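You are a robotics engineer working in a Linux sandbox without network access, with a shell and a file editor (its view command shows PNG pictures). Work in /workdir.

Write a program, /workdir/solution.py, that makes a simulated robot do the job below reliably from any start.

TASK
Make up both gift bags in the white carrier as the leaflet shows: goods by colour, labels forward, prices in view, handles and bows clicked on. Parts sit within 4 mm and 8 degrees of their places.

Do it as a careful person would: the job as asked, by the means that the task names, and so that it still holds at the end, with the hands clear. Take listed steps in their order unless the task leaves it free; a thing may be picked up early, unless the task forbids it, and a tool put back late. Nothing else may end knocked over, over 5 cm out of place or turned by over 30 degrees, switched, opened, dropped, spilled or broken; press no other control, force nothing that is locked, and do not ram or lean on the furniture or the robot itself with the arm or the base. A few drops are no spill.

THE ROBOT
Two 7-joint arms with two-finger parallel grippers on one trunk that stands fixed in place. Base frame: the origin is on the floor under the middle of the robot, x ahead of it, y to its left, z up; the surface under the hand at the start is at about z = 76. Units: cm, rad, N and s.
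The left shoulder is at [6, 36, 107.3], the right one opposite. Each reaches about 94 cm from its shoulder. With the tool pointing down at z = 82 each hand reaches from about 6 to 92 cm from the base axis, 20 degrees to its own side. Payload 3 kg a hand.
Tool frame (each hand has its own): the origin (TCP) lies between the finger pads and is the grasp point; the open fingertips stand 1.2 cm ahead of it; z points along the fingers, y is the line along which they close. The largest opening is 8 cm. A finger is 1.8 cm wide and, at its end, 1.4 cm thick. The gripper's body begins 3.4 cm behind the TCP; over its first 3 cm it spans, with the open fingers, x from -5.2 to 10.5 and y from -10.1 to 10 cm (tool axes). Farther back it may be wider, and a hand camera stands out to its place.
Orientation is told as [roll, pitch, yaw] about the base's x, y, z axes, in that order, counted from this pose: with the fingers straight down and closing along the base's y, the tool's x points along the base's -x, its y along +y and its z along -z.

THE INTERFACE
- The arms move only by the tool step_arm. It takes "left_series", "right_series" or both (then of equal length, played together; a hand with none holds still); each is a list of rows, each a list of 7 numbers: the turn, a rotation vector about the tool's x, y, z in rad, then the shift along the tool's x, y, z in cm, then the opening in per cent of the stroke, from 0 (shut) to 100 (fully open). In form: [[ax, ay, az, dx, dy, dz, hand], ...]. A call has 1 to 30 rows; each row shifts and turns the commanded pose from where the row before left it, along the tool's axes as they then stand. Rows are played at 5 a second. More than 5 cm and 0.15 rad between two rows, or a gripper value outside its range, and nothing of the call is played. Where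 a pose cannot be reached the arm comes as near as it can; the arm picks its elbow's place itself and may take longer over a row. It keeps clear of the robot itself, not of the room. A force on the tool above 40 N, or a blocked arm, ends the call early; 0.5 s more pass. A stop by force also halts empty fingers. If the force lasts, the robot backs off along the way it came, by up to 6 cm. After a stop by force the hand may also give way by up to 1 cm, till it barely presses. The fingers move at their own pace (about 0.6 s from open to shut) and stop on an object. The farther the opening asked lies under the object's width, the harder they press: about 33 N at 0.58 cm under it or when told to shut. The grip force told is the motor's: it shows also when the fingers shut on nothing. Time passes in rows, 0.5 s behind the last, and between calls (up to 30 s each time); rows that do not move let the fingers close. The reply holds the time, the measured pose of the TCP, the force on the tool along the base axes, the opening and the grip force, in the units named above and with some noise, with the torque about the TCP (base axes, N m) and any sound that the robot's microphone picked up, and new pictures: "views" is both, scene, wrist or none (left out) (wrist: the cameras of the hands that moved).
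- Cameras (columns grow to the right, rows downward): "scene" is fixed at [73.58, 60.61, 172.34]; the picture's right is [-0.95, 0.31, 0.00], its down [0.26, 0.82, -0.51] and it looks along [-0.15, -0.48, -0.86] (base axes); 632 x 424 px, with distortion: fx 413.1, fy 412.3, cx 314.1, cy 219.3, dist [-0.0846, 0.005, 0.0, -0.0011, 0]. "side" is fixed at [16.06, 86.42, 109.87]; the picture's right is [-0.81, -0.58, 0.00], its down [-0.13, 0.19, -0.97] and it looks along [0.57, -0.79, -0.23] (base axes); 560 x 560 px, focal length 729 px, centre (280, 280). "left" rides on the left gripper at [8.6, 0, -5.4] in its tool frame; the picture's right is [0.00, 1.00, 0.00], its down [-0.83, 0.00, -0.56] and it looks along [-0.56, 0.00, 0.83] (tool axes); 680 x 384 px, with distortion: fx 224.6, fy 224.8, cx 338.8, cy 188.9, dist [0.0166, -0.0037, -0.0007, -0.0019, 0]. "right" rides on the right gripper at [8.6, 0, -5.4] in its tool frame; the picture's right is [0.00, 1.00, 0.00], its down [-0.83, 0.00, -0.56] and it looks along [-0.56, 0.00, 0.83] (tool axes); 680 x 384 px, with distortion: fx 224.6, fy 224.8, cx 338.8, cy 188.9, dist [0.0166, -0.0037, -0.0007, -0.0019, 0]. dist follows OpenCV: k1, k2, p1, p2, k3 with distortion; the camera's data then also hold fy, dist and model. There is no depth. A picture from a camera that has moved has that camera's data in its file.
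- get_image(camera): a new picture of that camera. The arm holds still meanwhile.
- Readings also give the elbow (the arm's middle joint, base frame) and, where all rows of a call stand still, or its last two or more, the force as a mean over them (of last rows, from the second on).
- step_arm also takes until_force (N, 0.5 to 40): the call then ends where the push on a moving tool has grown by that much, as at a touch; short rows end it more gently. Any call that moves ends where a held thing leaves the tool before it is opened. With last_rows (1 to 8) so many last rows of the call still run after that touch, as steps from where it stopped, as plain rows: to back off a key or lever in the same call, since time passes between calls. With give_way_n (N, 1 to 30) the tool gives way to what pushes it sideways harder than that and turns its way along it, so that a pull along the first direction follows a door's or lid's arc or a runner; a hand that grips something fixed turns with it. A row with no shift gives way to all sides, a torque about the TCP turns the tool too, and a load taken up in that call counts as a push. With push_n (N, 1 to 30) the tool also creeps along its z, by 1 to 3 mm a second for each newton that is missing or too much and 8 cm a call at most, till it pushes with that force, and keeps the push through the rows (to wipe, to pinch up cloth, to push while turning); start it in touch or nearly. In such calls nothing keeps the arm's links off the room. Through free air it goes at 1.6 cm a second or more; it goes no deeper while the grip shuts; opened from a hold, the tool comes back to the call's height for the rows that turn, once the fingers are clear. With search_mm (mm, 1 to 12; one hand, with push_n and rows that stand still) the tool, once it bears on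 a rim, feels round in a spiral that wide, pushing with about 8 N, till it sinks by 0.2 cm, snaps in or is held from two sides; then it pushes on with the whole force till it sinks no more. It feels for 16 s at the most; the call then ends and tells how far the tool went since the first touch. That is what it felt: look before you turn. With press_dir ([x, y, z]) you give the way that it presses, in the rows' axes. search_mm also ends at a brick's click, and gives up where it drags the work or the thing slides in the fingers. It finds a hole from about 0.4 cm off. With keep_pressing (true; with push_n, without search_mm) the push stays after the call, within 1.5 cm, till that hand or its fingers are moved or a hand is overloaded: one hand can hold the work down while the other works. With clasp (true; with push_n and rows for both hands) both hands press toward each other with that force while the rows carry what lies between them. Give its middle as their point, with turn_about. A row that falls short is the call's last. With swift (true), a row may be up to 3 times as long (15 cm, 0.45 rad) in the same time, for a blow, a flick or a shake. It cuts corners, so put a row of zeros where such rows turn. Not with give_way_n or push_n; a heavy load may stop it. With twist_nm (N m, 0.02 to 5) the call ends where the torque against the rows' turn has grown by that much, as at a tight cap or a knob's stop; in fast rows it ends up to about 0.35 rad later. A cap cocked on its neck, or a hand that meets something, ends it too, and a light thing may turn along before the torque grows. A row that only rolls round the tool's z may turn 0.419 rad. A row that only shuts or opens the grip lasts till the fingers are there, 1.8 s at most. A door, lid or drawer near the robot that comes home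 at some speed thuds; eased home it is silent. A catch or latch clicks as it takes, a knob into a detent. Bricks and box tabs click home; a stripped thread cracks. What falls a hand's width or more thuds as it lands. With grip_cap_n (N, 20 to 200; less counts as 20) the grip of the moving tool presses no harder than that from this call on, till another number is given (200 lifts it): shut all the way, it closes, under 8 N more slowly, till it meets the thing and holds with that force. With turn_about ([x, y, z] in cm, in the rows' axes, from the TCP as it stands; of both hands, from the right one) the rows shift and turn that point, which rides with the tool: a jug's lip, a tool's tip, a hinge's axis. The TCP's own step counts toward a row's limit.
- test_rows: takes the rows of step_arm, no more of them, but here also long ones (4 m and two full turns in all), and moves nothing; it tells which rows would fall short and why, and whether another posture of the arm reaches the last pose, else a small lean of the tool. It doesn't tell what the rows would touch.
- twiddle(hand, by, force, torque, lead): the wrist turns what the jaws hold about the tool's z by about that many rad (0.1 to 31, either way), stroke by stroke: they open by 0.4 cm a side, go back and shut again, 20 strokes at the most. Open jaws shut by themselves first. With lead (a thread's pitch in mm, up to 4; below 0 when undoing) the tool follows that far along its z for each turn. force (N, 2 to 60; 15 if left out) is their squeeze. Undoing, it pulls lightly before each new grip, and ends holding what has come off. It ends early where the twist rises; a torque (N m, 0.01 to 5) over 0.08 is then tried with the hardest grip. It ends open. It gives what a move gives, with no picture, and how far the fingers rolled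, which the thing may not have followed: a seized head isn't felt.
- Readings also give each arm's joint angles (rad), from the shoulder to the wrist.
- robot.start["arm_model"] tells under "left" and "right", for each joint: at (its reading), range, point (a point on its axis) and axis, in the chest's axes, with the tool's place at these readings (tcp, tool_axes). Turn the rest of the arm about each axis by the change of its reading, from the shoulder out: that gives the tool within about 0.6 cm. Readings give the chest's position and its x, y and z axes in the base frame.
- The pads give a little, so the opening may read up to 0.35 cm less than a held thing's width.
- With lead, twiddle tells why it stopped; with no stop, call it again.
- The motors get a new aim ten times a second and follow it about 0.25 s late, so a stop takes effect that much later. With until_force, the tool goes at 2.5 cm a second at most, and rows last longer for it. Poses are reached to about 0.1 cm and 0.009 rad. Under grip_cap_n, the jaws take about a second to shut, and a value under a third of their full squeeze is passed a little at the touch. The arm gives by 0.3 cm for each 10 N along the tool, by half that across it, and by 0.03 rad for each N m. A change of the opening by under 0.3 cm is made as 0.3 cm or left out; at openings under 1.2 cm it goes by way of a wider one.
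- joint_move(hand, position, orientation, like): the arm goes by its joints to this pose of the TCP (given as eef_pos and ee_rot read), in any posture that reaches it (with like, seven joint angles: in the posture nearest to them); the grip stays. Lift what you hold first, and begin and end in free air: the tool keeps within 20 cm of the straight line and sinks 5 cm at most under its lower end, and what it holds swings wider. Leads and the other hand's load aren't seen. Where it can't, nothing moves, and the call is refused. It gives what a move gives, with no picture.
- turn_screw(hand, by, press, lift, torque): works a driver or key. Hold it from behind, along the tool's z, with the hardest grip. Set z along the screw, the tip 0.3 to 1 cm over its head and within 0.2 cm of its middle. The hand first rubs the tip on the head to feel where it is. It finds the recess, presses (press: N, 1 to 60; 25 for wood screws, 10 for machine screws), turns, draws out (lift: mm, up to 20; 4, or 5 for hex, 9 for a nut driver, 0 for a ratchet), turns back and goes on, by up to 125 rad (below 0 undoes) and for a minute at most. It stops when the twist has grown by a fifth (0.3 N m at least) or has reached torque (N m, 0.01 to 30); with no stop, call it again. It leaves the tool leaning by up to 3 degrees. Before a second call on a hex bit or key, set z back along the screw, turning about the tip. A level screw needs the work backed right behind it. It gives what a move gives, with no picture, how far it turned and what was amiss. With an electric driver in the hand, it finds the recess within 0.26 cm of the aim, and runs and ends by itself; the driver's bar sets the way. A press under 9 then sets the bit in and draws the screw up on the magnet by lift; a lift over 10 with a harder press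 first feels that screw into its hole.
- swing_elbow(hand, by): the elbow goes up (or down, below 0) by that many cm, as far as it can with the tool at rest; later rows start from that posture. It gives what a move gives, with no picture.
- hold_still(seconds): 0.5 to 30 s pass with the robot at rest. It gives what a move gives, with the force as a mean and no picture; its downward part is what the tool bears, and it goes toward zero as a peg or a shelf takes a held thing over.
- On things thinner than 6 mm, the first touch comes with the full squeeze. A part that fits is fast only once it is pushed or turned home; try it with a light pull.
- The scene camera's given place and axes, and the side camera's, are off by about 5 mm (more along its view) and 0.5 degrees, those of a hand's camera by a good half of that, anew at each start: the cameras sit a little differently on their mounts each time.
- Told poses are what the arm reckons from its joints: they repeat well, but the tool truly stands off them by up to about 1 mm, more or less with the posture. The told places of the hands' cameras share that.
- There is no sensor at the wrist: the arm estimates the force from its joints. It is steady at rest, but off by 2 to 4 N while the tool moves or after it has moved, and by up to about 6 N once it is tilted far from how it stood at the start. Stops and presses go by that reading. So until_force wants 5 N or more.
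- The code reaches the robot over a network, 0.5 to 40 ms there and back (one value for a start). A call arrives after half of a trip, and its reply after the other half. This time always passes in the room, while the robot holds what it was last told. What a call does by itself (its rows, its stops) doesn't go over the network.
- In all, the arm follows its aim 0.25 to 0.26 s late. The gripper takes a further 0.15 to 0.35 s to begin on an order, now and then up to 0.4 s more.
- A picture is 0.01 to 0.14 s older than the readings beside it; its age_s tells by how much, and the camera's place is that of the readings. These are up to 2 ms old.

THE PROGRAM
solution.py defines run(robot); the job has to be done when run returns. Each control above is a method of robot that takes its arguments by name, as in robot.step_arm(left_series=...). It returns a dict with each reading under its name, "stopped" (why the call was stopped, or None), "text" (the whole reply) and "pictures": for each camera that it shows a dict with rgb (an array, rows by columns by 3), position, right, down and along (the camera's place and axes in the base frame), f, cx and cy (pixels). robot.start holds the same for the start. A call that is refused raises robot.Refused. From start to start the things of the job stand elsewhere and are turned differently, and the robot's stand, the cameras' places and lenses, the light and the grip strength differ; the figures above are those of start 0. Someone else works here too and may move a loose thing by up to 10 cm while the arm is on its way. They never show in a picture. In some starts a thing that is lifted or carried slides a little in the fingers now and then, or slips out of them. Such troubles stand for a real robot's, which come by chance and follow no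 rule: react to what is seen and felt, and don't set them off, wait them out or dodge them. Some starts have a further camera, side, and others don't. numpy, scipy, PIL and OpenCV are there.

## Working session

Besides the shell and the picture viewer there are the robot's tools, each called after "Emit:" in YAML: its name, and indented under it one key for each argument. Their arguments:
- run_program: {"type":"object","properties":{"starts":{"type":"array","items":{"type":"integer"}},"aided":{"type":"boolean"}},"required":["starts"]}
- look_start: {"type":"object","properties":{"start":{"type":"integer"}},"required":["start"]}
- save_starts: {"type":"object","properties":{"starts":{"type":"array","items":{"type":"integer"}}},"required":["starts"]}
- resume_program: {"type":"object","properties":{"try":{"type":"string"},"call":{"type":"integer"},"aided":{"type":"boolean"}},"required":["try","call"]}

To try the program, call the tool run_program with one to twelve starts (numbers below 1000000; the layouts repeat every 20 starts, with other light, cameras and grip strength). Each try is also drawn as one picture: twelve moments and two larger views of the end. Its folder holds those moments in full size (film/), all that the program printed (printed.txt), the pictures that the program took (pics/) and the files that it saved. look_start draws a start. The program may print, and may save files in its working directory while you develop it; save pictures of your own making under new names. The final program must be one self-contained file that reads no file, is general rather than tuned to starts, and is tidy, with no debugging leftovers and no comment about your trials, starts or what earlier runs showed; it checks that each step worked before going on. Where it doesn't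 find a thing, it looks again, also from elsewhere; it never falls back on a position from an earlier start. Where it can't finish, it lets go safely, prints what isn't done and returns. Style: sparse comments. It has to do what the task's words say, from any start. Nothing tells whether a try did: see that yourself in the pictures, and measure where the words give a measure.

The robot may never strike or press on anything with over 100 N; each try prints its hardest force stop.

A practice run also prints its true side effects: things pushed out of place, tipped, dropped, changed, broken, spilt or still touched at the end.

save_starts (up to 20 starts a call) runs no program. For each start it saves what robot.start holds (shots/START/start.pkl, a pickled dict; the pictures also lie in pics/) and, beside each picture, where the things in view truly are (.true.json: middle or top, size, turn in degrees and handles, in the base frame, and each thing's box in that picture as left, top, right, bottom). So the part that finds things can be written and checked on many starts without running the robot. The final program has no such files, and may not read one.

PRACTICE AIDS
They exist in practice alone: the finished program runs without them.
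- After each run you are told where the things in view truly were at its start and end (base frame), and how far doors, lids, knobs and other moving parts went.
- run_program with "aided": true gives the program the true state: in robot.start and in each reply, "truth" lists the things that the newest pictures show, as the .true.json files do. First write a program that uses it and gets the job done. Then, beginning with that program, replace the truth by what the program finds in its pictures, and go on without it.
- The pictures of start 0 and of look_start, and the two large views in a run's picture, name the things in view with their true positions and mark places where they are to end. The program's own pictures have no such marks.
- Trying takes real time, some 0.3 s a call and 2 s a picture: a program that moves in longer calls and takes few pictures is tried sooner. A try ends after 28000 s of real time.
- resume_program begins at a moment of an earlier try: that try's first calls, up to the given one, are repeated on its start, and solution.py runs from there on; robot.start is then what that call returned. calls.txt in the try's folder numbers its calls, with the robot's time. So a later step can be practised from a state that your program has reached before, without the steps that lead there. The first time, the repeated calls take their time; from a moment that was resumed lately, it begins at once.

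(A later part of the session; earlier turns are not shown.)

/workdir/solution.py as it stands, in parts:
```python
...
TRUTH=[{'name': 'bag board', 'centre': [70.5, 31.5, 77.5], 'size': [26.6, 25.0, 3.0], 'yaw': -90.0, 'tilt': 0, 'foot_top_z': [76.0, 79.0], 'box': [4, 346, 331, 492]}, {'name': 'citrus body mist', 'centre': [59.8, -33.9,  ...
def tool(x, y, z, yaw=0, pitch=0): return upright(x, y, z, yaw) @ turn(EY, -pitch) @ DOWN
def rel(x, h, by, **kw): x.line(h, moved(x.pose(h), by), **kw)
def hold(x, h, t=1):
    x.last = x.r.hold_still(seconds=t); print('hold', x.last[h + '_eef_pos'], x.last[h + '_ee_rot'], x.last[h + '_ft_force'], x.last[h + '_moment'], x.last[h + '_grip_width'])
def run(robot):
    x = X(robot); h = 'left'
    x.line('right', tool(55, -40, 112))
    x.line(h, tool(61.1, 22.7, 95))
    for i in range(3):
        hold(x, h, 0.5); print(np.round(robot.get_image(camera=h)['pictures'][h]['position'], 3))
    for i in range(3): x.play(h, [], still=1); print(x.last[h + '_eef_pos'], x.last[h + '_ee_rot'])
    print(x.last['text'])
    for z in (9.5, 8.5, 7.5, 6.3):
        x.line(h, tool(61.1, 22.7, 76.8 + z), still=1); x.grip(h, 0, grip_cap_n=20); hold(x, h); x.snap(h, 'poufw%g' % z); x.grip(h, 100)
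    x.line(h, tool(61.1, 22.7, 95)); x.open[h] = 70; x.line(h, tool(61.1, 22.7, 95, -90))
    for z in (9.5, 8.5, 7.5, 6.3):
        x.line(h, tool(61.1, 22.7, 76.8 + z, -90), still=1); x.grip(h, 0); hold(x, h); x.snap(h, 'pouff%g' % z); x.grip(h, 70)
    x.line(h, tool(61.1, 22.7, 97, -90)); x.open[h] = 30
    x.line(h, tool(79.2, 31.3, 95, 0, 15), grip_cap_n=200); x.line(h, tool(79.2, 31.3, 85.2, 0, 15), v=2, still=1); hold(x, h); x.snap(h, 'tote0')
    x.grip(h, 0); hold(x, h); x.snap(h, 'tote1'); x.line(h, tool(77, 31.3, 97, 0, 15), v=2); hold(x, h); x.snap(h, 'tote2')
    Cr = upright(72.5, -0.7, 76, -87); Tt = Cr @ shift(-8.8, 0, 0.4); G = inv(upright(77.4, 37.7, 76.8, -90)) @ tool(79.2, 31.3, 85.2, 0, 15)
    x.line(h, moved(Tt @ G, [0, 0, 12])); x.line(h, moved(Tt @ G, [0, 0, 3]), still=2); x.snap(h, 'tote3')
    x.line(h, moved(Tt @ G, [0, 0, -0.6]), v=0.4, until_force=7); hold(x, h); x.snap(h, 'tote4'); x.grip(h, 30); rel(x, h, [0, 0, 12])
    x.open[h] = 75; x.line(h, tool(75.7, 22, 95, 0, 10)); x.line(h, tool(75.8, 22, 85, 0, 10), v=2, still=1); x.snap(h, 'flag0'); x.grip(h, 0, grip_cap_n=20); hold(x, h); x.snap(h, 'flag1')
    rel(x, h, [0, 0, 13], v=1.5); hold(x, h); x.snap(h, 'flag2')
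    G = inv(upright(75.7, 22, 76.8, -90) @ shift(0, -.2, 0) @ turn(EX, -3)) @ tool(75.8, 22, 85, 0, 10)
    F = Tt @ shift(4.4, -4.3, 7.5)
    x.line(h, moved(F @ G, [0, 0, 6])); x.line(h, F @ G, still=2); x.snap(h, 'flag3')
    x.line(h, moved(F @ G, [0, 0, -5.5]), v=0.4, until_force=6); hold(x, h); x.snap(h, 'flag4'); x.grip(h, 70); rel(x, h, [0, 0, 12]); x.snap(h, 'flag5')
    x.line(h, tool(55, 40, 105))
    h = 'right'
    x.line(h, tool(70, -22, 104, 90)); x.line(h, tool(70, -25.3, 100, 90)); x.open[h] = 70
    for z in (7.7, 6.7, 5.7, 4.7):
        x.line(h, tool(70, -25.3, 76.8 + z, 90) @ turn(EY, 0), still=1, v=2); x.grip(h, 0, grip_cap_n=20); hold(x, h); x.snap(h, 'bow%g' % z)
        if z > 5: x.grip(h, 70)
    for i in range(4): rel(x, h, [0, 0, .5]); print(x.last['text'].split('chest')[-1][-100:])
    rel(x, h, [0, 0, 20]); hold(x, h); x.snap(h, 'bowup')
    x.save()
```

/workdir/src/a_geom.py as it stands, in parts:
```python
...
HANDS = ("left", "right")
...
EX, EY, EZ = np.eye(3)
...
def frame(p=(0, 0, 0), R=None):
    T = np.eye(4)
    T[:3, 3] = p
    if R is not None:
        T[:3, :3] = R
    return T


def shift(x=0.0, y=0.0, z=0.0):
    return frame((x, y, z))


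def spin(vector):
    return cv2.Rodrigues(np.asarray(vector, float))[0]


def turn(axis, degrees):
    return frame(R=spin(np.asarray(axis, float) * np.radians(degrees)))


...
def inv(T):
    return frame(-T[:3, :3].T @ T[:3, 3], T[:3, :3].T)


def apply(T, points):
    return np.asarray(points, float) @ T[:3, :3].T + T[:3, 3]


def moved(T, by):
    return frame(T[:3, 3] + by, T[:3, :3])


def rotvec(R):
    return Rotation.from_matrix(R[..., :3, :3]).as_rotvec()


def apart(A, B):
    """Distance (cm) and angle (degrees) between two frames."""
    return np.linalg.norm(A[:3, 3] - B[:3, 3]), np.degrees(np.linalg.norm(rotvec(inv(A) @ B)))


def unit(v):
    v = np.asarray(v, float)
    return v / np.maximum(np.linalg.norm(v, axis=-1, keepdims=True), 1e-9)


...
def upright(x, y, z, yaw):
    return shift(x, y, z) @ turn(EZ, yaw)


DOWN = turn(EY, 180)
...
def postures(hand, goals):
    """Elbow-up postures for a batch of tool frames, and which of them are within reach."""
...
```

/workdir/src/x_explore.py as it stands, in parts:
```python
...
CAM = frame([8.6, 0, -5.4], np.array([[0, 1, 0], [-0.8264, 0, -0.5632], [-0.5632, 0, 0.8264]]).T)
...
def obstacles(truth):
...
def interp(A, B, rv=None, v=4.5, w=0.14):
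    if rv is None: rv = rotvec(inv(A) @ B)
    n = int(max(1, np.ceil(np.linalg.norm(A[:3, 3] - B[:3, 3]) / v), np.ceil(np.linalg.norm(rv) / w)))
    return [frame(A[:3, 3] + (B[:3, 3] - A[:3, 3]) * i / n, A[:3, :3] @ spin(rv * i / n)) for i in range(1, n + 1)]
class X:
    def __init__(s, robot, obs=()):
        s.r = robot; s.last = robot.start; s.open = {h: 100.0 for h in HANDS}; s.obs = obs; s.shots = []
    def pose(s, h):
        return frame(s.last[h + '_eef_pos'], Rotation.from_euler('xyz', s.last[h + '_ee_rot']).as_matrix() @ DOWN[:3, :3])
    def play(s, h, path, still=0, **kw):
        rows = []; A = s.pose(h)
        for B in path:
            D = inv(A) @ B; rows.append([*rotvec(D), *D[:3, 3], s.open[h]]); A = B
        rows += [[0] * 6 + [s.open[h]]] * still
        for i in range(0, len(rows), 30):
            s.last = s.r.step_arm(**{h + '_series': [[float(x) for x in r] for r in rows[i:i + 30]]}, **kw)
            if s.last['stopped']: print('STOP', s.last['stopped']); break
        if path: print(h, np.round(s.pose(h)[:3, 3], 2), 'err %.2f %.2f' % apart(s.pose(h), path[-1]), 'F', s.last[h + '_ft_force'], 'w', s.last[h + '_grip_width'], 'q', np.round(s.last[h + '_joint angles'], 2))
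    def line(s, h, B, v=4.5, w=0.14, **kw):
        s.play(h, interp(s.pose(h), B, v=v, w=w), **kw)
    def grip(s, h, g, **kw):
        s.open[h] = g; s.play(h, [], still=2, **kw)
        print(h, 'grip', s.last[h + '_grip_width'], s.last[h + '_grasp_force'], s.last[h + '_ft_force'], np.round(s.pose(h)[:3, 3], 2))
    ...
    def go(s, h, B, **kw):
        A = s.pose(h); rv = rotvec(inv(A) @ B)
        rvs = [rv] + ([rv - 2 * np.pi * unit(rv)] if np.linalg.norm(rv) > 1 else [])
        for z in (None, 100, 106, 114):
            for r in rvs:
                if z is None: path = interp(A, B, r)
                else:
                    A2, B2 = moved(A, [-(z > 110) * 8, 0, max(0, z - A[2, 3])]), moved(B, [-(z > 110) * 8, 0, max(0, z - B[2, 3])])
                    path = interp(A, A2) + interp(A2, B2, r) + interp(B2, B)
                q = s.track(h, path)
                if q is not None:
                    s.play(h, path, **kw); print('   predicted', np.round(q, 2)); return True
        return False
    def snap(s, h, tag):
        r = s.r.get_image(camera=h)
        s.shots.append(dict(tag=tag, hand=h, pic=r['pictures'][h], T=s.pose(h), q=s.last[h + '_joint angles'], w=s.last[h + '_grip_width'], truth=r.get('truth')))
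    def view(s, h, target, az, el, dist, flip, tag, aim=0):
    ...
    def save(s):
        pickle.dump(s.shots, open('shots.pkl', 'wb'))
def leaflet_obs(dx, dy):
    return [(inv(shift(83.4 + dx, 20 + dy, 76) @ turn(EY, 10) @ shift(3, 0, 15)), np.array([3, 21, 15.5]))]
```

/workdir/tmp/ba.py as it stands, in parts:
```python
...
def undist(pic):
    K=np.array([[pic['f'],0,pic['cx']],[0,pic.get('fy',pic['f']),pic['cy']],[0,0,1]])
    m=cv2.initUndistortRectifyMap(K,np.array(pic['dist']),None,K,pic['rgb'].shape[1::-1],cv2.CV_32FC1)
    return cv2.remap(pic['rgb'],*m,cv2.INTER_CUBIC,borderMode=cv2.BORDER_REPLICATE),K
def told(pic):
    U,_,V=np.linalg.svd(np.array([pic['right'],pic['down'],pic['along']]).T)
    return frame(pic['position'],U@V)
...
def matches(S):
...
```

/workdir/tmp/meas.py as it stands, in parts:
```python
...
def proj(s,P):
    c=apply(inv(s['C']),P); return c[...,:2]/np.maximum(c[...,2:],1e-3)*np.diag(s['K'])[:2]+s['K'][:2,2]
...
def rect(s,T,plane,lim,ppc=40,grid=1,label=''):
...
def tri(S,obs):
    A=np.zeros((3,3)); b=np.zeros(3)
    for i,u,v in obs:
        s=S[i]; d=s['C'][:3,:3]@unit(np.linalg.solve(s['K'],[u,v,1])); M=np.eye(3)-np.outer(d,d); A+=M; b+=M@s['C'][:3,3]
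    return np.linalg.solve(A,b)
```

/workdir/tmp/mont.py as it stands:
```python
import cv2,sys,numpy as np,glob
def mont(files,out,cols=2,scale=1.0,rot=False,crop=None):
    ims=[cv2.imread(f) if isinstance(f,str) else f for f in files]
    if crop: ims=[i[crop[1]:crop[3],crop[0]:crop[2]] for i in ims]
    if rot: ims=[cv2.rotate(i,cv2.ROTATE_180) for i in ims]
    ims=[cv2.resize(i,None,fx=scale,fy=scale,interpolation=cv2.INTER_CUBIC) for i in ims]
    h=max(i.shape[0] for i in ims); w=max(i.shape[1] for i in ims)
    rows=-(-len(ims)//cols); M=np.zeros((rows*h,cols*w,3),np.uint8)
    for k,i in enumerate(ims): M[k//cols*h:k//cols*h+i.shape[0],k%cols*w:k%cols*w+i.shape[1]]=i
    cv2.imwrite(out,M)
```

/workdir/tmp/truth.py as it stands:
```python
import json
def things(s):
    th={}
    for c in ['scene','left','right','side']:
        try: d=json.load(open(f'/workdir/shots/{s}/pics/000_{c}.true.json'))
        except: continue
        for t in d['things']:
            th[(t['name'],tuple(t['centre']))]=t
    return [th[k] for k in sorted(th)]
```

View /workdir/tmp/a.png

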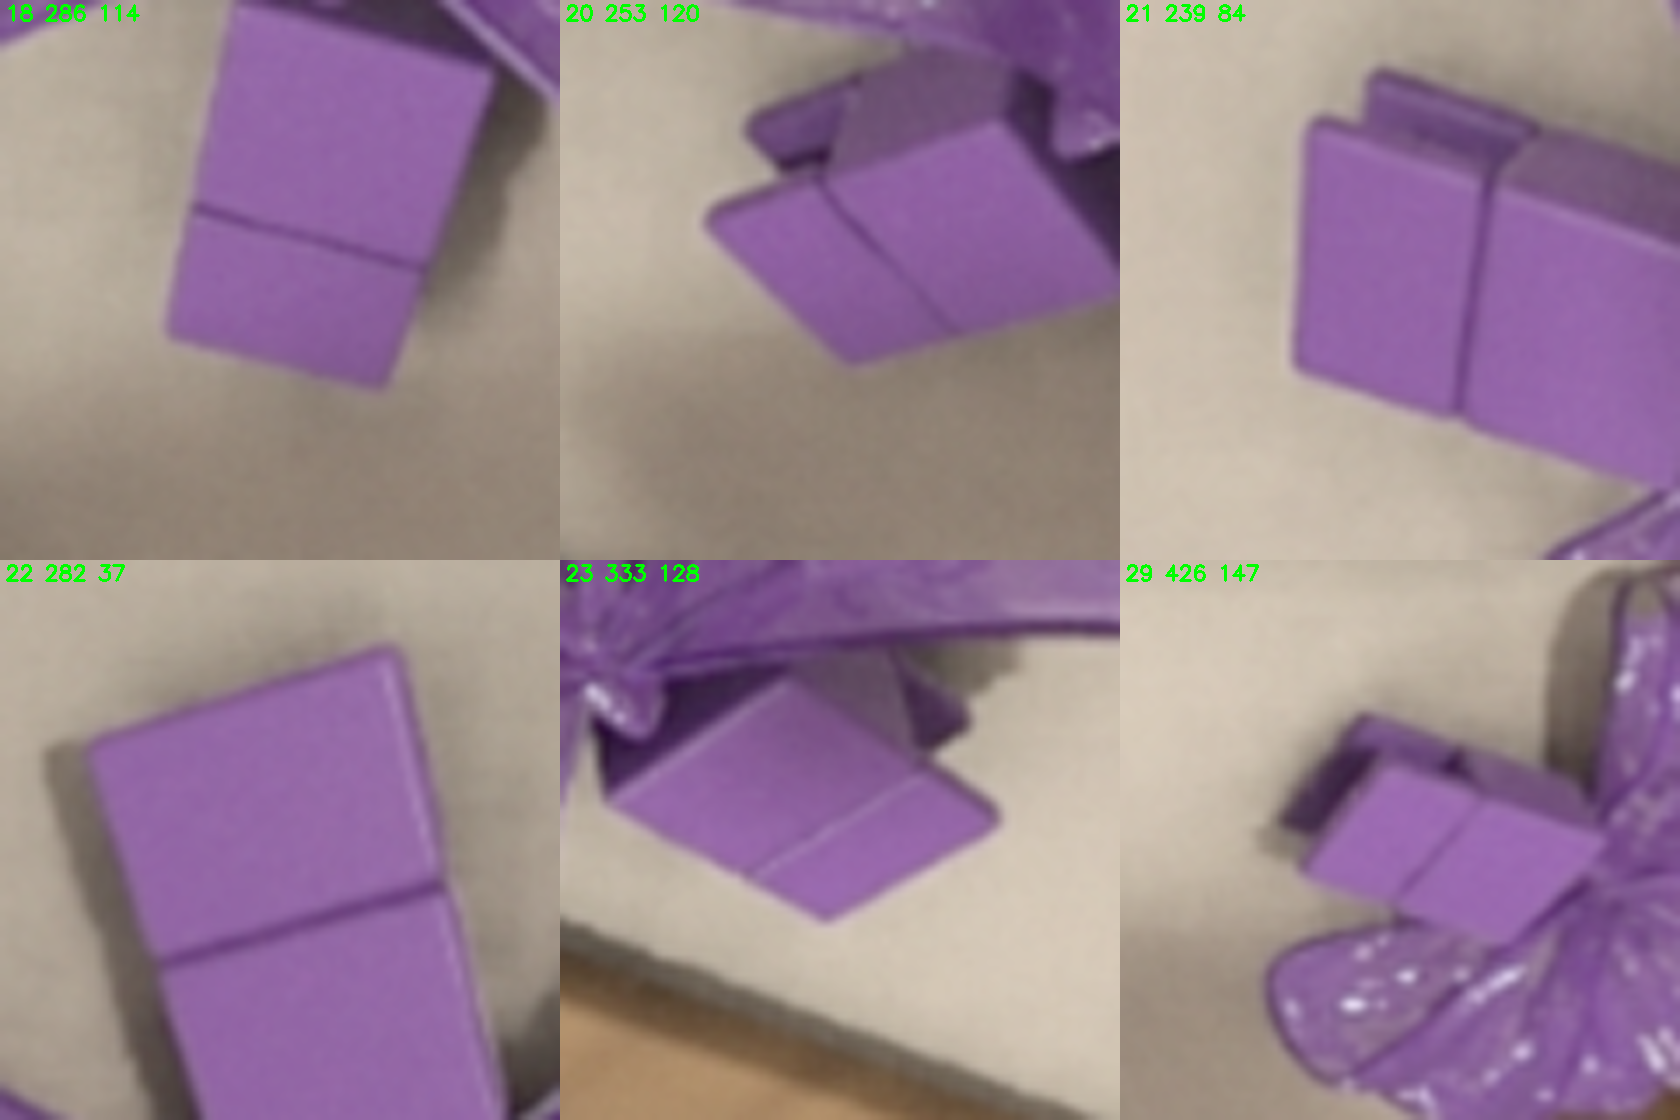

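```bash
cd /workdir; python3 - <<'E'
exec(open('tmp/meas.py').read())
S=pickle.load(open('tmp/S0.pkl','rb'))
O={18:(286,114,0,0),20:(253,120,560,0),21:(239,84,1120,0),22:(282,37,0,560),23:(333,128,560,560),29:(426,147,1120,560)}
def P(*obs):
    o=[(i,O[i][0]+(u-O[i][2]+.5)/7-.5,O[i][1]+(v-O[i][3]+.5)/7-.5) for i,u,v in obs]
    p=tri(S,o); print(p,[np.round(np.linalg.norm(proj(S[i],p)-[u,v]),1) for i,u,v in o]); return p
a=P((18,165,337),(20,702,222),(21,1308,118),(22,400,645),(23,1003,820),(29,1385,760))
b=P((18,385,392),(20,852,368),(21,1293,370),(22,88,745),(23,826,922),(29,1298,873))
c=P((18,193,207),(20,820,177),(21,1492,178),(22,443,885),(23,922,770),(29,1482,797))
d=P((18,425,270),(20,958,333),(21,1460,415),(22,160,965),(23,750,878),(29,1398,902))
e=P((18,238,0),(20,995,118),(23,790,677),(29,1603,838))
f=P((18,497,70),(23,603,800),(29,1497,946))
g=P((20,745,122),(21,1378,66),(23,968,715),(29,1362,712))
ex=unit(b-a+d-c); ez=unit(e-a+f-b); ez=unit(ez-ex*(ex@ez)); ey=np.cross(ez,ex)
R=np.c_[ex,ey,ez]; o=(a+b)/2
for p in (a,b,c,d,e,f,g): print((p-o)@R)
print(R,o)
# leaflet / point cloud
sys.argv=['']; __name__='x'; exec(open('tmp/ba.py').read())
import json,glob
L=[s for s in S if s['hand']=='left']
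D=inv(told(L[0]['pic']))@L[0]['C']
ims=[]
for n in ('005','011','016'):
    pic=json.load(open(f'runs/003_start0/pics/{n}_left.json')); pic['rgb']=cv2.imread(f'runs/003_start0/pics/{n}_left.png')[...,::-1]
    s=dict(pic=pic,C=told(pic)@D); s['im'],s['K']=undist(pic); L.append(s)
C,M=matches(L[-3:]+[L[9],L[13],L[15],L[16]]); C=C@D
I,J=M[:,0].astype(int),M[:,1].astype(int)
A=np.einsum('nij,nj->ni',C[I,:3,:3],M[:,2:5]); B=np.einsum('nij,nj->ni',C[J,:3,:3],M[:,5:8]); t=C[J,:3,3]-C[I,:3,3]; n=np.cross(A,B)
X=C[I,:3,3]+A*((np.cross(t,B)*n).sum(1)/(n*n).sum(1))[:,None]
X=X[(np.linalg.norm(n,axis=1)>0.25)&(X[:,0]>82.5)&(X[:,0]<96)&(X[:,1]>0)&(X[:,1]<40)&(X[:,2]>79)]
r=least_squares(lambda k:X[:,0]-k[0]-k[1]*(X[:,2]-76),[83,.25],loss='cauchy',f_scale=.2); print(len(X),r.x,np.degrees(np.arctan(r.x[1])))
T=upright(r.x[0],20,76,-90)@turn(EX,-np.degrees(np.arctan(r.x[1])))
mont([rect(L[k],T,('y',0),(-23,23,-2,33),20,2) for k in (-3,-2)],'tmp/a.png',2)
E
```

```text
[ 60.349 -17.596  76.856] [np.float64(5.5), np.float64(3.9), np.float64(3.3), np.float64(11.4), np.float64(21.9), np.float64(5.7)]
[ 60.318 -16.513  77.719] [np.float64(6.7), np.float64(3.5), np.float64(2.6), np.float64(9.6), np.float64(19.7), np.float64(6.6)]
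[ 59.197 -17.289  77.091] [np.float64(5.9), np.float64(4.3), np.float64(4.0), np.float64(9.6), np.float64(22.9), np.float64(5.7)]
[ 59.244 -16.255  77.937] [np.float64(7.4), np.float64(3.4), np.float64(1.6), np.float64(9.4), np.float64(18.5), np.float64(5.3)]
[ 57.834 -16.799  77.218] [np.float64(9.2), np.float64(4.4), np.float64(20.2), np.float64(8.4)]
[ 57.763 -15.912  78.258] [np.float64(9.7), np.float64(19.0), np.float64(9.1)]
[ 60.272 -17.346  75.627] [np.float64(6.2), np.float64(6.5), np.float64(16.8), np.float64(8.2)]
[-0.692 -0.004 -0.02 ]
[0.692 0.004 0.02 ]
[-0.313 -0.033  1.134]
[ 1.024 -0.041  1.094]
[0.141 0.127 2.506]
[ 1.484 -0.127  2.576]
[-1.27   1.107  0.092]
[[ 0.006  0.035 -0.999]
 [ 0.778  0.627  0.026]
 [ 0.628 -0.778 -0.023]] [ 60.333 -17.055  77.288]
744 [83.406  0.247] 13.893047353053992
```

View /workdir/tmp/a.png

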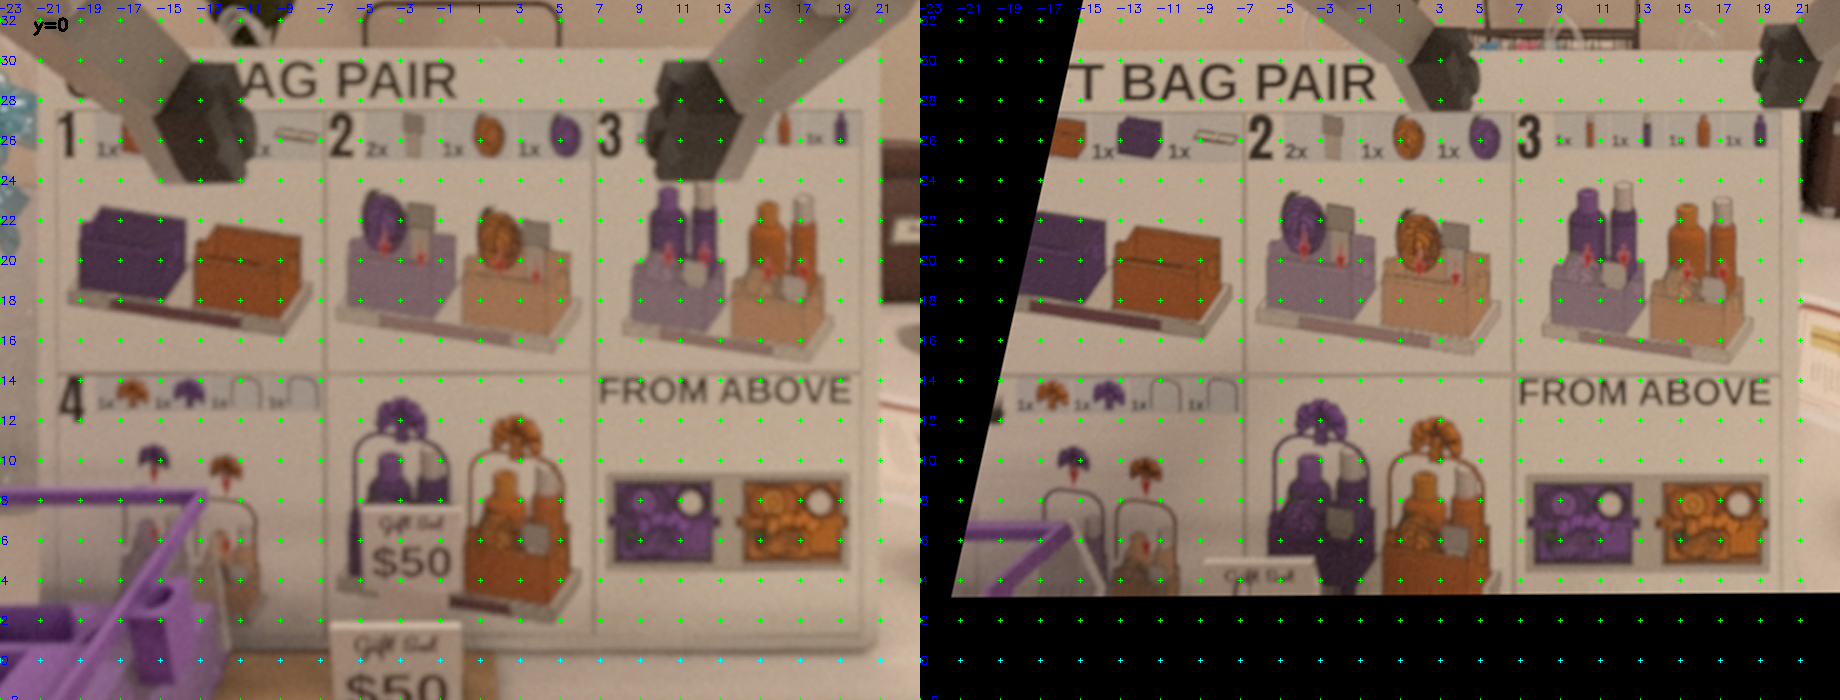

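```bash
cd /workdir; python3 - <<'E'
exec(open('tmp/meas.py').read())
S=pickle.load(open('tmp/S0.pkl','rb'))
O={18:(286,114,0,0),20:(253,120,560,0),21:(239,84,1120,0),22:(282,37,0,560),23:(333,128,560,560),29:(426,147,1120,560)}
def P(*obs):
    o=[(i,O[i][0]+(u-O[i][2]+.5)/7-.5,O[i][1]+(v-O[i][3]+.5)/7-.5) for i,u,v in obs]
    p=tri(S,o); print(p,np.array([np.linalg.norm(proj(S[i],p)-[u,v]) for i,u,v in o])); return p
a=P((18,165,337),(20,702,222),(21,1308,118),(22,400,645),(23,826,922),(29,1385,760))
b=P((18,385,392),(20,852,368),(21,1293,370),(22,88,745),(23,1003,820),(29,1298,873))
c=P((18,193,207),(20,820,177),(21,1492,178),(22,443,885),(23,750,878),(29,1482,797))
d=P((18,425,270),(20,958,333),(21,1460,415),(22,160,965),(23,922,770),(29,1398,902))
e=P((18,238,0),(20,995,118),(23,603,800),(29,1603,838))
f=P((18,497,70),(23,790,677),(29,1497,946))
g=P((20,745,122),(21,1378,66),(29,1362,712))
ex=unit(b-a+d-c+f-e); ez=unit(e-a+f-b); ez=unit(ez-ex*(ex@ez)); ey=np.cross(ez,ex)
R=np.c_[ex,ey,ez]; o=(a+b)/2
for p in (a,b,c,d,e,f,g): print((p-o)@R)
print(R,o,rotvec(R))
E
```

```text
[ 60.131 -17.889  77.223] [1.015 0.784 0.989 1.503 1.036 0.562]
[ 60.57  -16.184  77.272] [0.596 0.399 0.585 1.012 0.715 0.529]
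[ 59.022 -17.573  77.447] [0.63  2.075 0.847 1.357 2.486 0.214]
[ 59.443 -15.937  77.514] [1.261 1.177 0.627 0.612 1.84  1.009]
[ 57.555 -17.192  77.67 ] [0.966 1.368 1.14  0.187]
[ 58.026 -15.479  77.748] [1.523 1.342 0.683]
[ 59.935 -17.821  76.139] [0.667 0.711 0.157]
[-0.881 -0.009 -0.003]
[0.881 0.009 0.003]
[-0.85  -0.032  1.171]
[ 0.841 -0.034  1.181]
[-0.846  0.007  2.702]
[ 0.933 -0.007  2.685]
[-0.905  1.095  0.015]
[[ 0.254 -0.156 -0.954]
 [ 0.966  0.079  0.245]
 [ 0.037 -0.985  0.171]] [ 60.35  -17.036  77.247] [-1.156 -0.932  1.055]
```

```bash
cd /workdir
python3 - <<'E'
exec(open('tmp/meas.py').read())
__name__='x'; exec(open('tmp/ba.py').read())
import matplotlib
E
python3 - <<'E'
exec(open('tmp/meas.py').read())
__name__='x'; exec(open('tmp/ba.py').read())
from truth import things
ims=[]
for st in range(20):
    d=pickle.load(open(f'shots/{st}/start.pkl','rb')); th=things(st); car=[t for t in th if 'carrier' in t['name']][0]
    for h in HANDS:
        pic=d['pictures'][h]; s=dict(C=told(pic)); s['im'],s['K']=undist(pic)
        g=np.stack(np.meshgrid(np.arange(-15,15.),np.arange(-12,6.),[1.]),-1).reshape(-1,3)
        P=apply(upright(*car['centre'][:2],76,car['yaw']),g); px=proj(s,P).astype(int); k=(px[:,0]>0)&(px[:,0]<680)&(px[:,1]>0)&(px[:,1]<350)&(apply(inv(s['C']),P)[:,2]>0)
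        if k.sum()<100: continue
        c=s['im'][px[k,1],px[k,0]].astype(float); w=np.median(c[c.sum(1)>np.median(c.sum(1))],0)
        a=s['im']/w; a=cv2.GaussianBlur(a,(0,0),0.7)+0.03
        o=np.log(a[...,0]/a[...,2]); p=np.log(a[...,2]/a[...,1])
        print(st,h[0],w.astype(int),np.round(pic['dist'][:2],3),end=' | ')
        if len(ims)<32 and (st%2==0):
            ims.append(np.clip(a[::-1,::-1,::-1]*190,0,255).astype(np.uint8))
            m=np.zeros_like(s['im']); m[...,2]=np.clip((o-0.4)/1.0*255,0,255); m[...,1]=np.clip((o-1.0)/.3*255,0,255); m[...,0]=np.clip(p/0.5*255,0,255); ims.append(m[::-1,::-1])
mont(ims[:24],'tmp/a.png',4,0.68)
E
```

```text
0 l [186 158 133] [ 0.017 -0.004] | 0 r [175 162 143] [ 0.017 -0.004] | 1 r [230 190 161] [ 0.017 -0.004] | 2 l [191 165 141] [ 0.017 -0.004] | 2 r [198 179 155] [ 0.017 -0.004] | 3 l [185 161 141] [ 0.017 -0.004] | 3 r [177 151 134] [ 0.017 -0.004] | 4 l [173 150 128] [ 0.017 -0.004] | 4 r [183 160 137] [ 0.017 -0.004] | 5 l [191 168 147] [ 0.017 -0.004] | 5 r [197 168 146] [ 0.017 -0.004] | 6 l [198 170 143] [ 0.017 -0.004] | 6 r [211 179 153] [ 0.017 -0.004] | 7 l [197 178 156] [ 0.017 -0.004] | 7 r [209 173 144] [ 0.017 -0.004] | 8 l [197 147 116] [ 0.017 -0.004] | 8 r [200 164 133] [ 0.017 -0.004] | 9 l [250 215 184] [ 0.017 -0.004] | 9 r [225 195 161] [ 0.017 -0.004] | 10 l [210 179 144] [ 0.017 -0.004] | 10 r [217 187 158] [ 0.017 -0.004] | 11 l [225 195 167] [ 0.017 -0.004] | 11 r [216 191 162] [ 0.017 -0.004] | 12 l [197 171 142] [ 0.017 -0.004] | 12 r [205 173 141] [ 0.017 -0.004] | 13 l [221 187 154] [ 0.017 -0.004] | 13 r [214 178 146] [ 0.017 -0.004] | 14 l [209 181 162] [ 0.017 -0.004] | 14 r [243 219 198] [ 0.017 -0.004] | 15 l [233 203 173] [ 0.017 -0.004] | 15 r [227 199 171] [ 0.017 -0.004] | 16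 l [252 220 184] [ 0.017 -0.004] | 16 r [219 195 165] [ 0.017 -0.004] | 17 l [251 203 168] [ 0.017 -0.004] | 17 r [211 179 150] [ 0.017 -0.004] | 18 l [242 205 169] [ 0.017 -0.004] | 18 r [228 199 168] [ 0.017 -0.004] | 19 l [191 153 124] [ 0.017 -0.004] | 19 r [178 152 125] [ 0.017 -0.004] | Traceback (most recent call last):
  File "<stdin>", line 3, in <module>
ModuleNotFoundError: No module named 'matplotlib'
```

View /workdir/tmp/a.png

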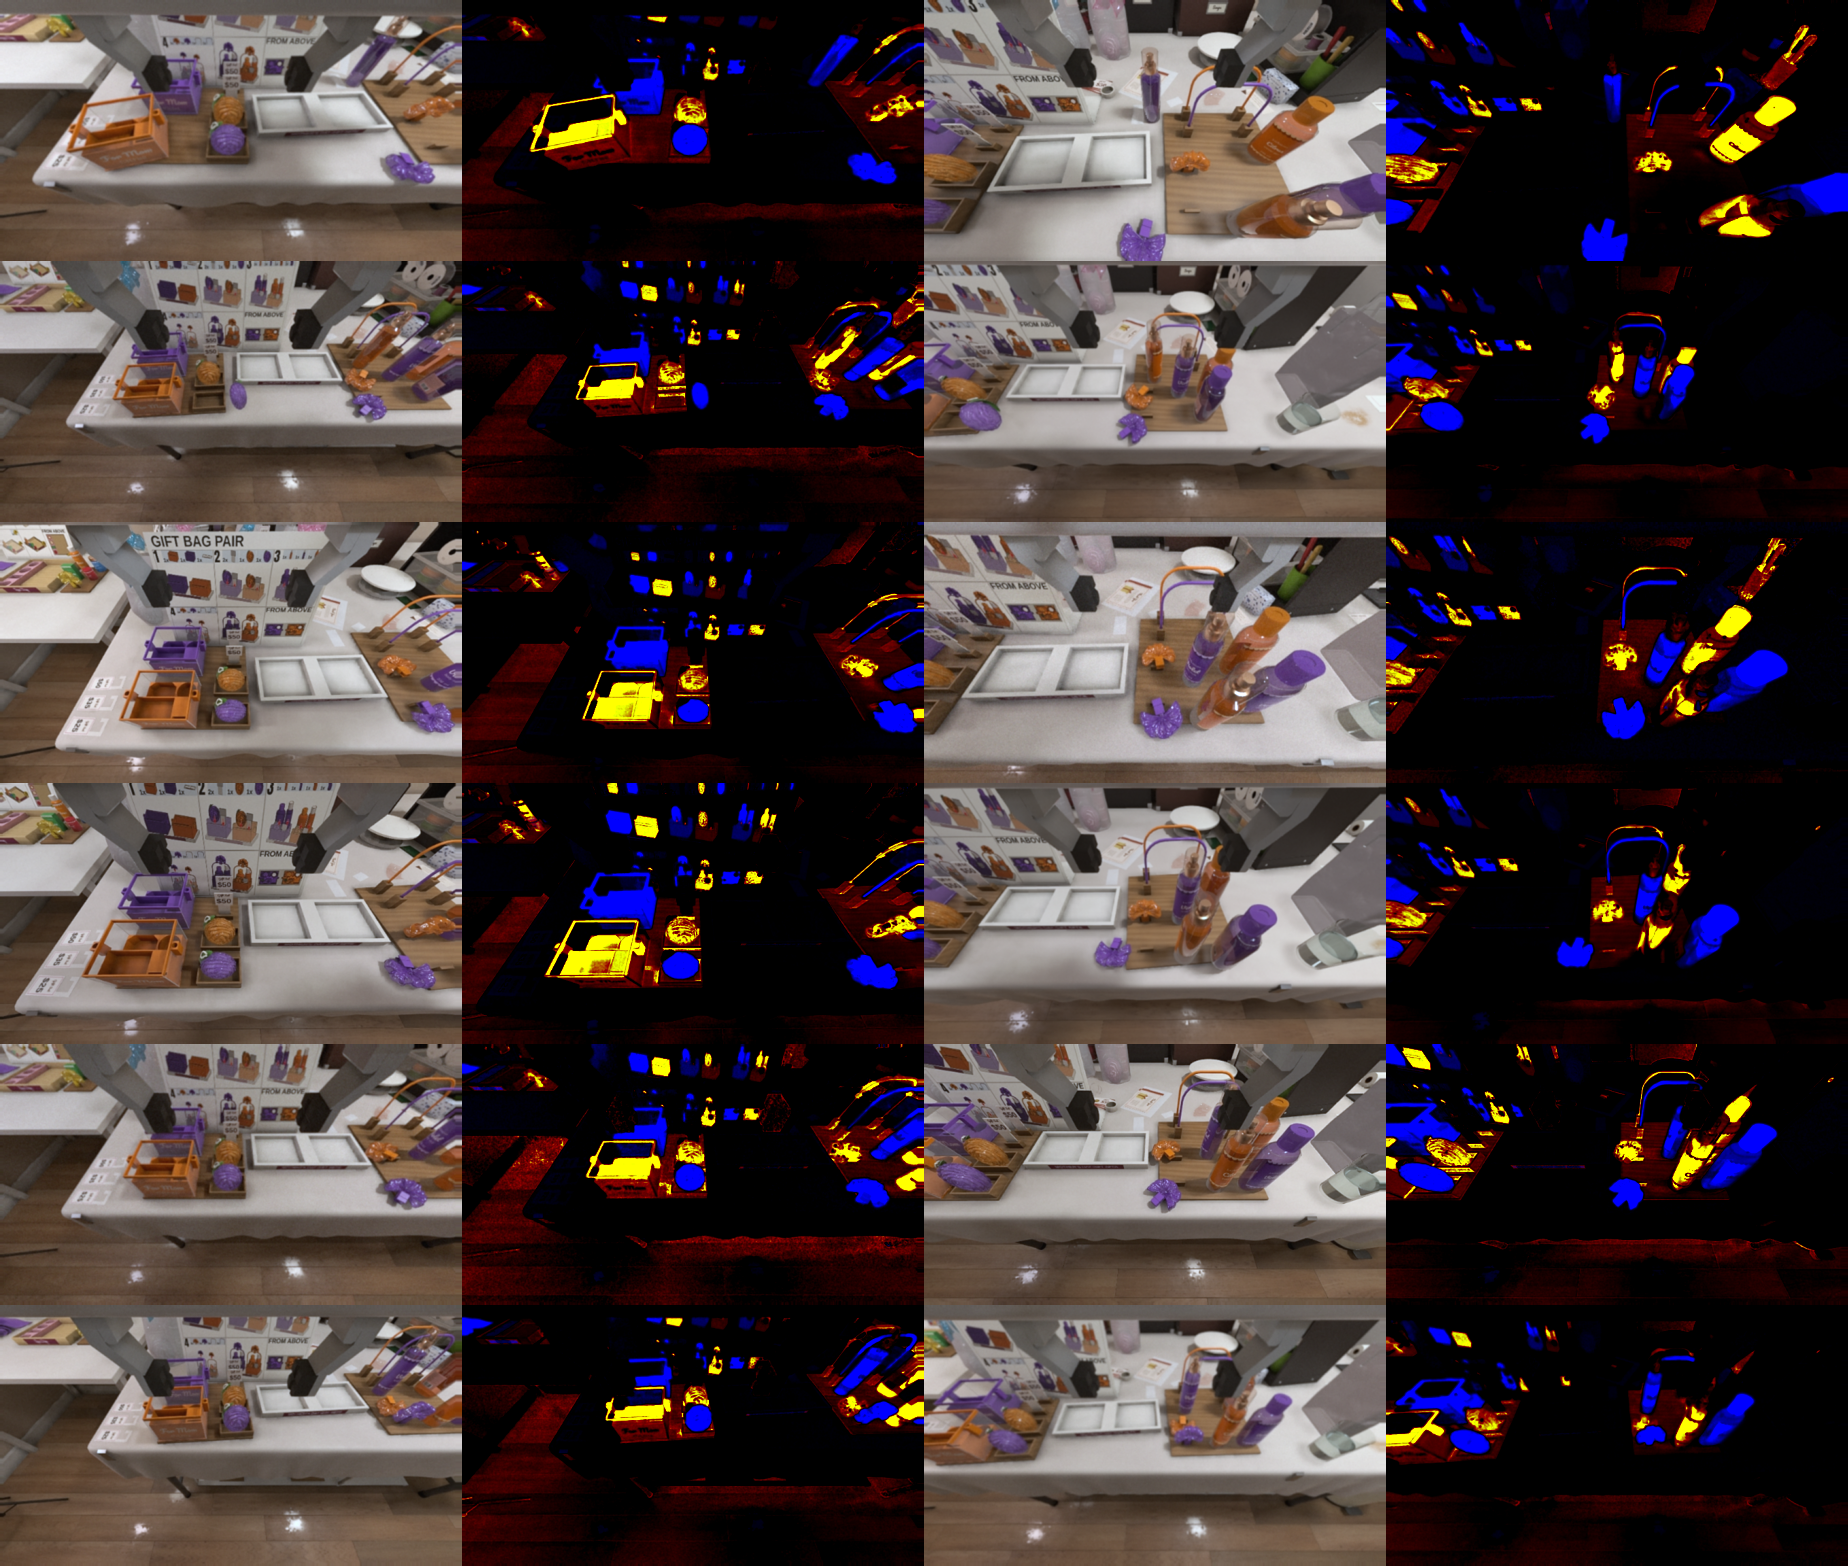

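```bash
cd /workdir; python3 - <<'E'
s=open('src/x_explore.py').read()
s=s.replace("s.obs = obs; s.shots = []","s.obs = obs; s.shots = []; s.aim = {h: s.pose(h) for h in HANDS}")
s=s.replace("rows = []; A = s.pose(h)","rows = []; A = s.aim[h]")
s=s.replace("""        if path: print(h, np.round(s.pose(h)[:3, 3], 2), 'err %.2f %.2f' % apart(s.pose(h), path[-1]), 'F', s.last[h + '_ft_force'], 'w', s.last[h + '_grip_width'], 'q', np.round(s.last[h + '_joint angles'], 2))""",
"""        e = apart(s.pose(h), A); s.aim[h] = s.pose(h) if s.last['stopped'] or e[0] > 0.6 or e[1] > 2 else A
        if path: print(h[0], np.round(s.pose(h)[:3, 3], 2), 'err %.2f %.2f' % e, 'F', s.last[h + '_ft_force'], 'w', s.last[h + '_grip_width'])""")
s=s.replace("interp(s.pose(h), B, v=v, w=w)","interp(s.aim[h], B, v=v, w=w)").replace("A = s.pose(h); rv","A = s.aim[h]; rv").replace("; print('   predicted', np.round(q, 2))","")
s=s.replace("truth=r.get('truth')","truth=r.get('truth'), poses={k: s.pose(k) for k in HANDS}, widths={k: s.last[k + '_grip_width'] for k in HANDS}")
s+='''
def tool(x, y, z, yaw=0, pitch=0): return upright(x, y, z, yaw) @ turn(EY, -pitch) @ DOWN
def rel(x, h, by, **kw): x.line(h, moved(x.aim[h], by), **kw)
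def hold(x, h, t=1):
    x.last = x.r.hold_still(seconds=t); print('hold', x.last[h + '_eef_pos'], 'err %.2f %.2f' % apart(x.pose(h), x.aim[h]), x.last[h + '_ft_force'], x.last[h + '_moment'], x.last[h + '_grip_width'])
def eye(target, az, el, dist, flip):
    a = np.array([np.cos(np.radians(az)) * np.cos(np.radians(el)), np.sin(np.radians(az)) * np.cos(np.radians(el)), -np.sin(np.radians(el))])
    r = np.array([-np.sin(np.radians(az)), np.cos(np.radians(az)), 0]) * (-1 if flip else 1)
    return frame(np.array(target) - a * dist, np.array([r, np.cross(a, r), a]).T) @ inv(CAM)
'''
open('src/x_explore.py','w').write(s)
import sys
sys.path.insert(0,'/workdir/tmp')
from truth import things
open('/workdir/src/e4.py','w').write('TRUTH='+repr(things(0))+'''
def run(robot):
    x = X(robot, obstacles(TRUTH) + leaflet_obs(0, 0)); L, R = HANDS
    B = frame([60.35, -17.036, 77.247], spin([-1.156, -0.932, 1.055])) @ shift(0, 0.6, 0)
    G = frame([0, -0.45, 0.55], np.array([[0, 0, -1], [-1, 0, 0], [0, 1, 0]]).T)
    G = G @ turn(EZ, 180)
    print(B @ G)
    for w in (100, 75, 50, 25, 0):
        x.grip(L, w); hold(x, L); x.snap(L, 'fing')
    x.grip(L, 100)
    x.open[R] = 35
    x.line(R, moved(B @ G, [0, 0, 26])); x.line(R, moved(B @ G, [0, 0, 3]), still=2); x.snap(R, 'pre'); x.line(R, B @ G, v=0.5, until_force=6); hold(x, R); x.snap(R, 'at')
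    x.grip(R, 0); hold(x, R); x.snap(R, 'grip'); rel(x, R, [0, 0, 22], v=2.5); hold(x, R); x.snap(R, 'up')
    c = np.array([56, -4, 102.])
    def spot(yaw): return upright(*c, yaw) @ DOWN @ shift(-3, 0, 0)
    x.line(R, spot(0)); yaws = [0, -30, -60, -90]; x.line(R, spot(-95)); yaws = list(range(-95, 200, 36))
    for el in (0, 28, -28):
        x.line(L, moved(x.aim[L], [0, 5, 0]))
        print(x.go(L, eye(c, -90, el, 17, 1)) or x.go(L, eye(c, -90, el, 17, 0)))
        for y in yaws:
            x.line(R, spot(y), still=2); x.snap(L, 'bow')
        yaws = yaws[::-1]
    x.line(L, moved(x.aim[L], [0, 15, 3]))
    x.line(R, spot(90)); 
    Bw = x.aim[R] @ inv(G); print(Bw)
    for k in (0, 180):
        H = Bw @ frame([0, 0, 5.3], np.array([[-1, 0, 0], [0, 1, 0], [0, 0, -1]]).T) @ turn(EZ, k)
        print(k, postures(L, [H]))
    x.line(R, spot(0)); x.line(R, moved(B @ G, [0, 0, 22])); x.line(R, moved(B @ G, [0, 0, 0.2])); x.grip(R, 35); rel(x, R, [0, 0, 28]); x.open[R] = 75
    c = np.array([52, -4, 98.])
    for name, bx, by, top, yaw in (('omist', 59.8, -33.9, 96.2, -38), ('pgel', 61.8, -42.9, 93.8, -90), ('ogel', 74.1, -43.1, 93.8, -137), ('pmist', 86.1, -17.3, 95.4, 94)):
        P = tool(bx, by, top - 1.7, 0, 0 if bx < 80 else 30)
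        x.line(R, moved(P, [0, 0, 12])); x.line(R, P, still=2, v=3); x.snap(R, name + ' pre'); x.grip(R, 0); hold(x, R); rel(x, R, [0, 0, 22]); hold(x, R); x.snap(R, name + ' own')
        def at(y): return upright(c[0], c[1], c[2] + 8, y) @ frame(R=P[:3, :3])
        x.line(R, moved(at(0), [0, 0, 10])); x.line(R, at(-80 if bx < 80 else -40))
        x.go(L, eye(c + [0, 0, -1], -90, 0, 14.5, 1))
        for y in (range(-80, 200, 34) if bx < 80 else range(-40, 140, 34)):
            x.line(R, at(y), still=2); x.snap(L, name)
        x.line(L, moved(x.aim[L], [0, 10, 0])); x.line(R, at(90))
        x.line(R, moved(at(0), [0, 0, 10])); x.line(R, moved(P, [0, 0, 22])); x.line(R, moved(P, [0, 0, 1])); x.line(R, moved(P, [0, 0, -.5]), until_force=6, v=.4); x.grip(R, 75); rel(x, R, [0, 0, 12])
    x.save()
''')
E
cat src/a_geom.py src/x_explore.py src/e4.py > solution.py; python3 - <<'E'
exec(open('/workdir/solution.py').read())
B = frame([60.35, -17.036, 77.247], spin([-1.156, -0.932, 1.055])) @ shift(0, 0.6, 0)
G = frame([0, -0.45, 0.55], np.array([[0, 0, -1], [-1, 0, 0], [0, 1, 0]]).T)@turn(EZ,180)
print((B@G).round(2), np.linalg.det(G))
for el in (0,28,-28):
  for f in (0,1): print(el,f,postures('left',[eye([56,-4,102],-90,el,17,f)]))
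E
```

```text
[[-9.500e-01  2.500e-01 -1.600e-01  5.980e+01]
 [ 2.400e-01  9.700e-01  8.000e-02 -1.689e+01]
 [ 1.700e-01  4.000e-02 -9.800e-01  7.719e+01]
 [ 0.000e+00  0.000e+00  0.000e+00  1.000e+00]] 1.0
0 0 (array([[ 0.17413552,  0.06682623,  0.22147863,  2.17786874,  1.24929465,
         0.91911186, -2.01296325]]), array([ True]))
0 1 (array([[-0.11391697,  0.7448602 ,  0.35137541,  2.06884554,  1.824956  ,
         1.86605146,  0.33560465]]), array([ True]))
28 0 (array([[ 0.39813011,  0.06474545,  0.12801625,  2.01917631,  0.53951619,
         0.87722906, -1.35830741]]), array([ True]))
28 1 (array([[-0.06755447,  0.3480621 ,  0.29940255,  2.21642658,  1.75501262,
         1.46157952,  0.55869452]]), array([ True]))
-28 0 (array([[-0.02539557,  0.25319611,  0.29229377,  2.22480405,  1.6619466 ,
         1.26839989, -2.47676781]]), array([ True]))
-28 1 (array([[-0.01245363,  1.15585549,  0.40108182,  1.75570548,  1.88396565,
         2.24119383,  0.25979763]]), array([ True]))
```

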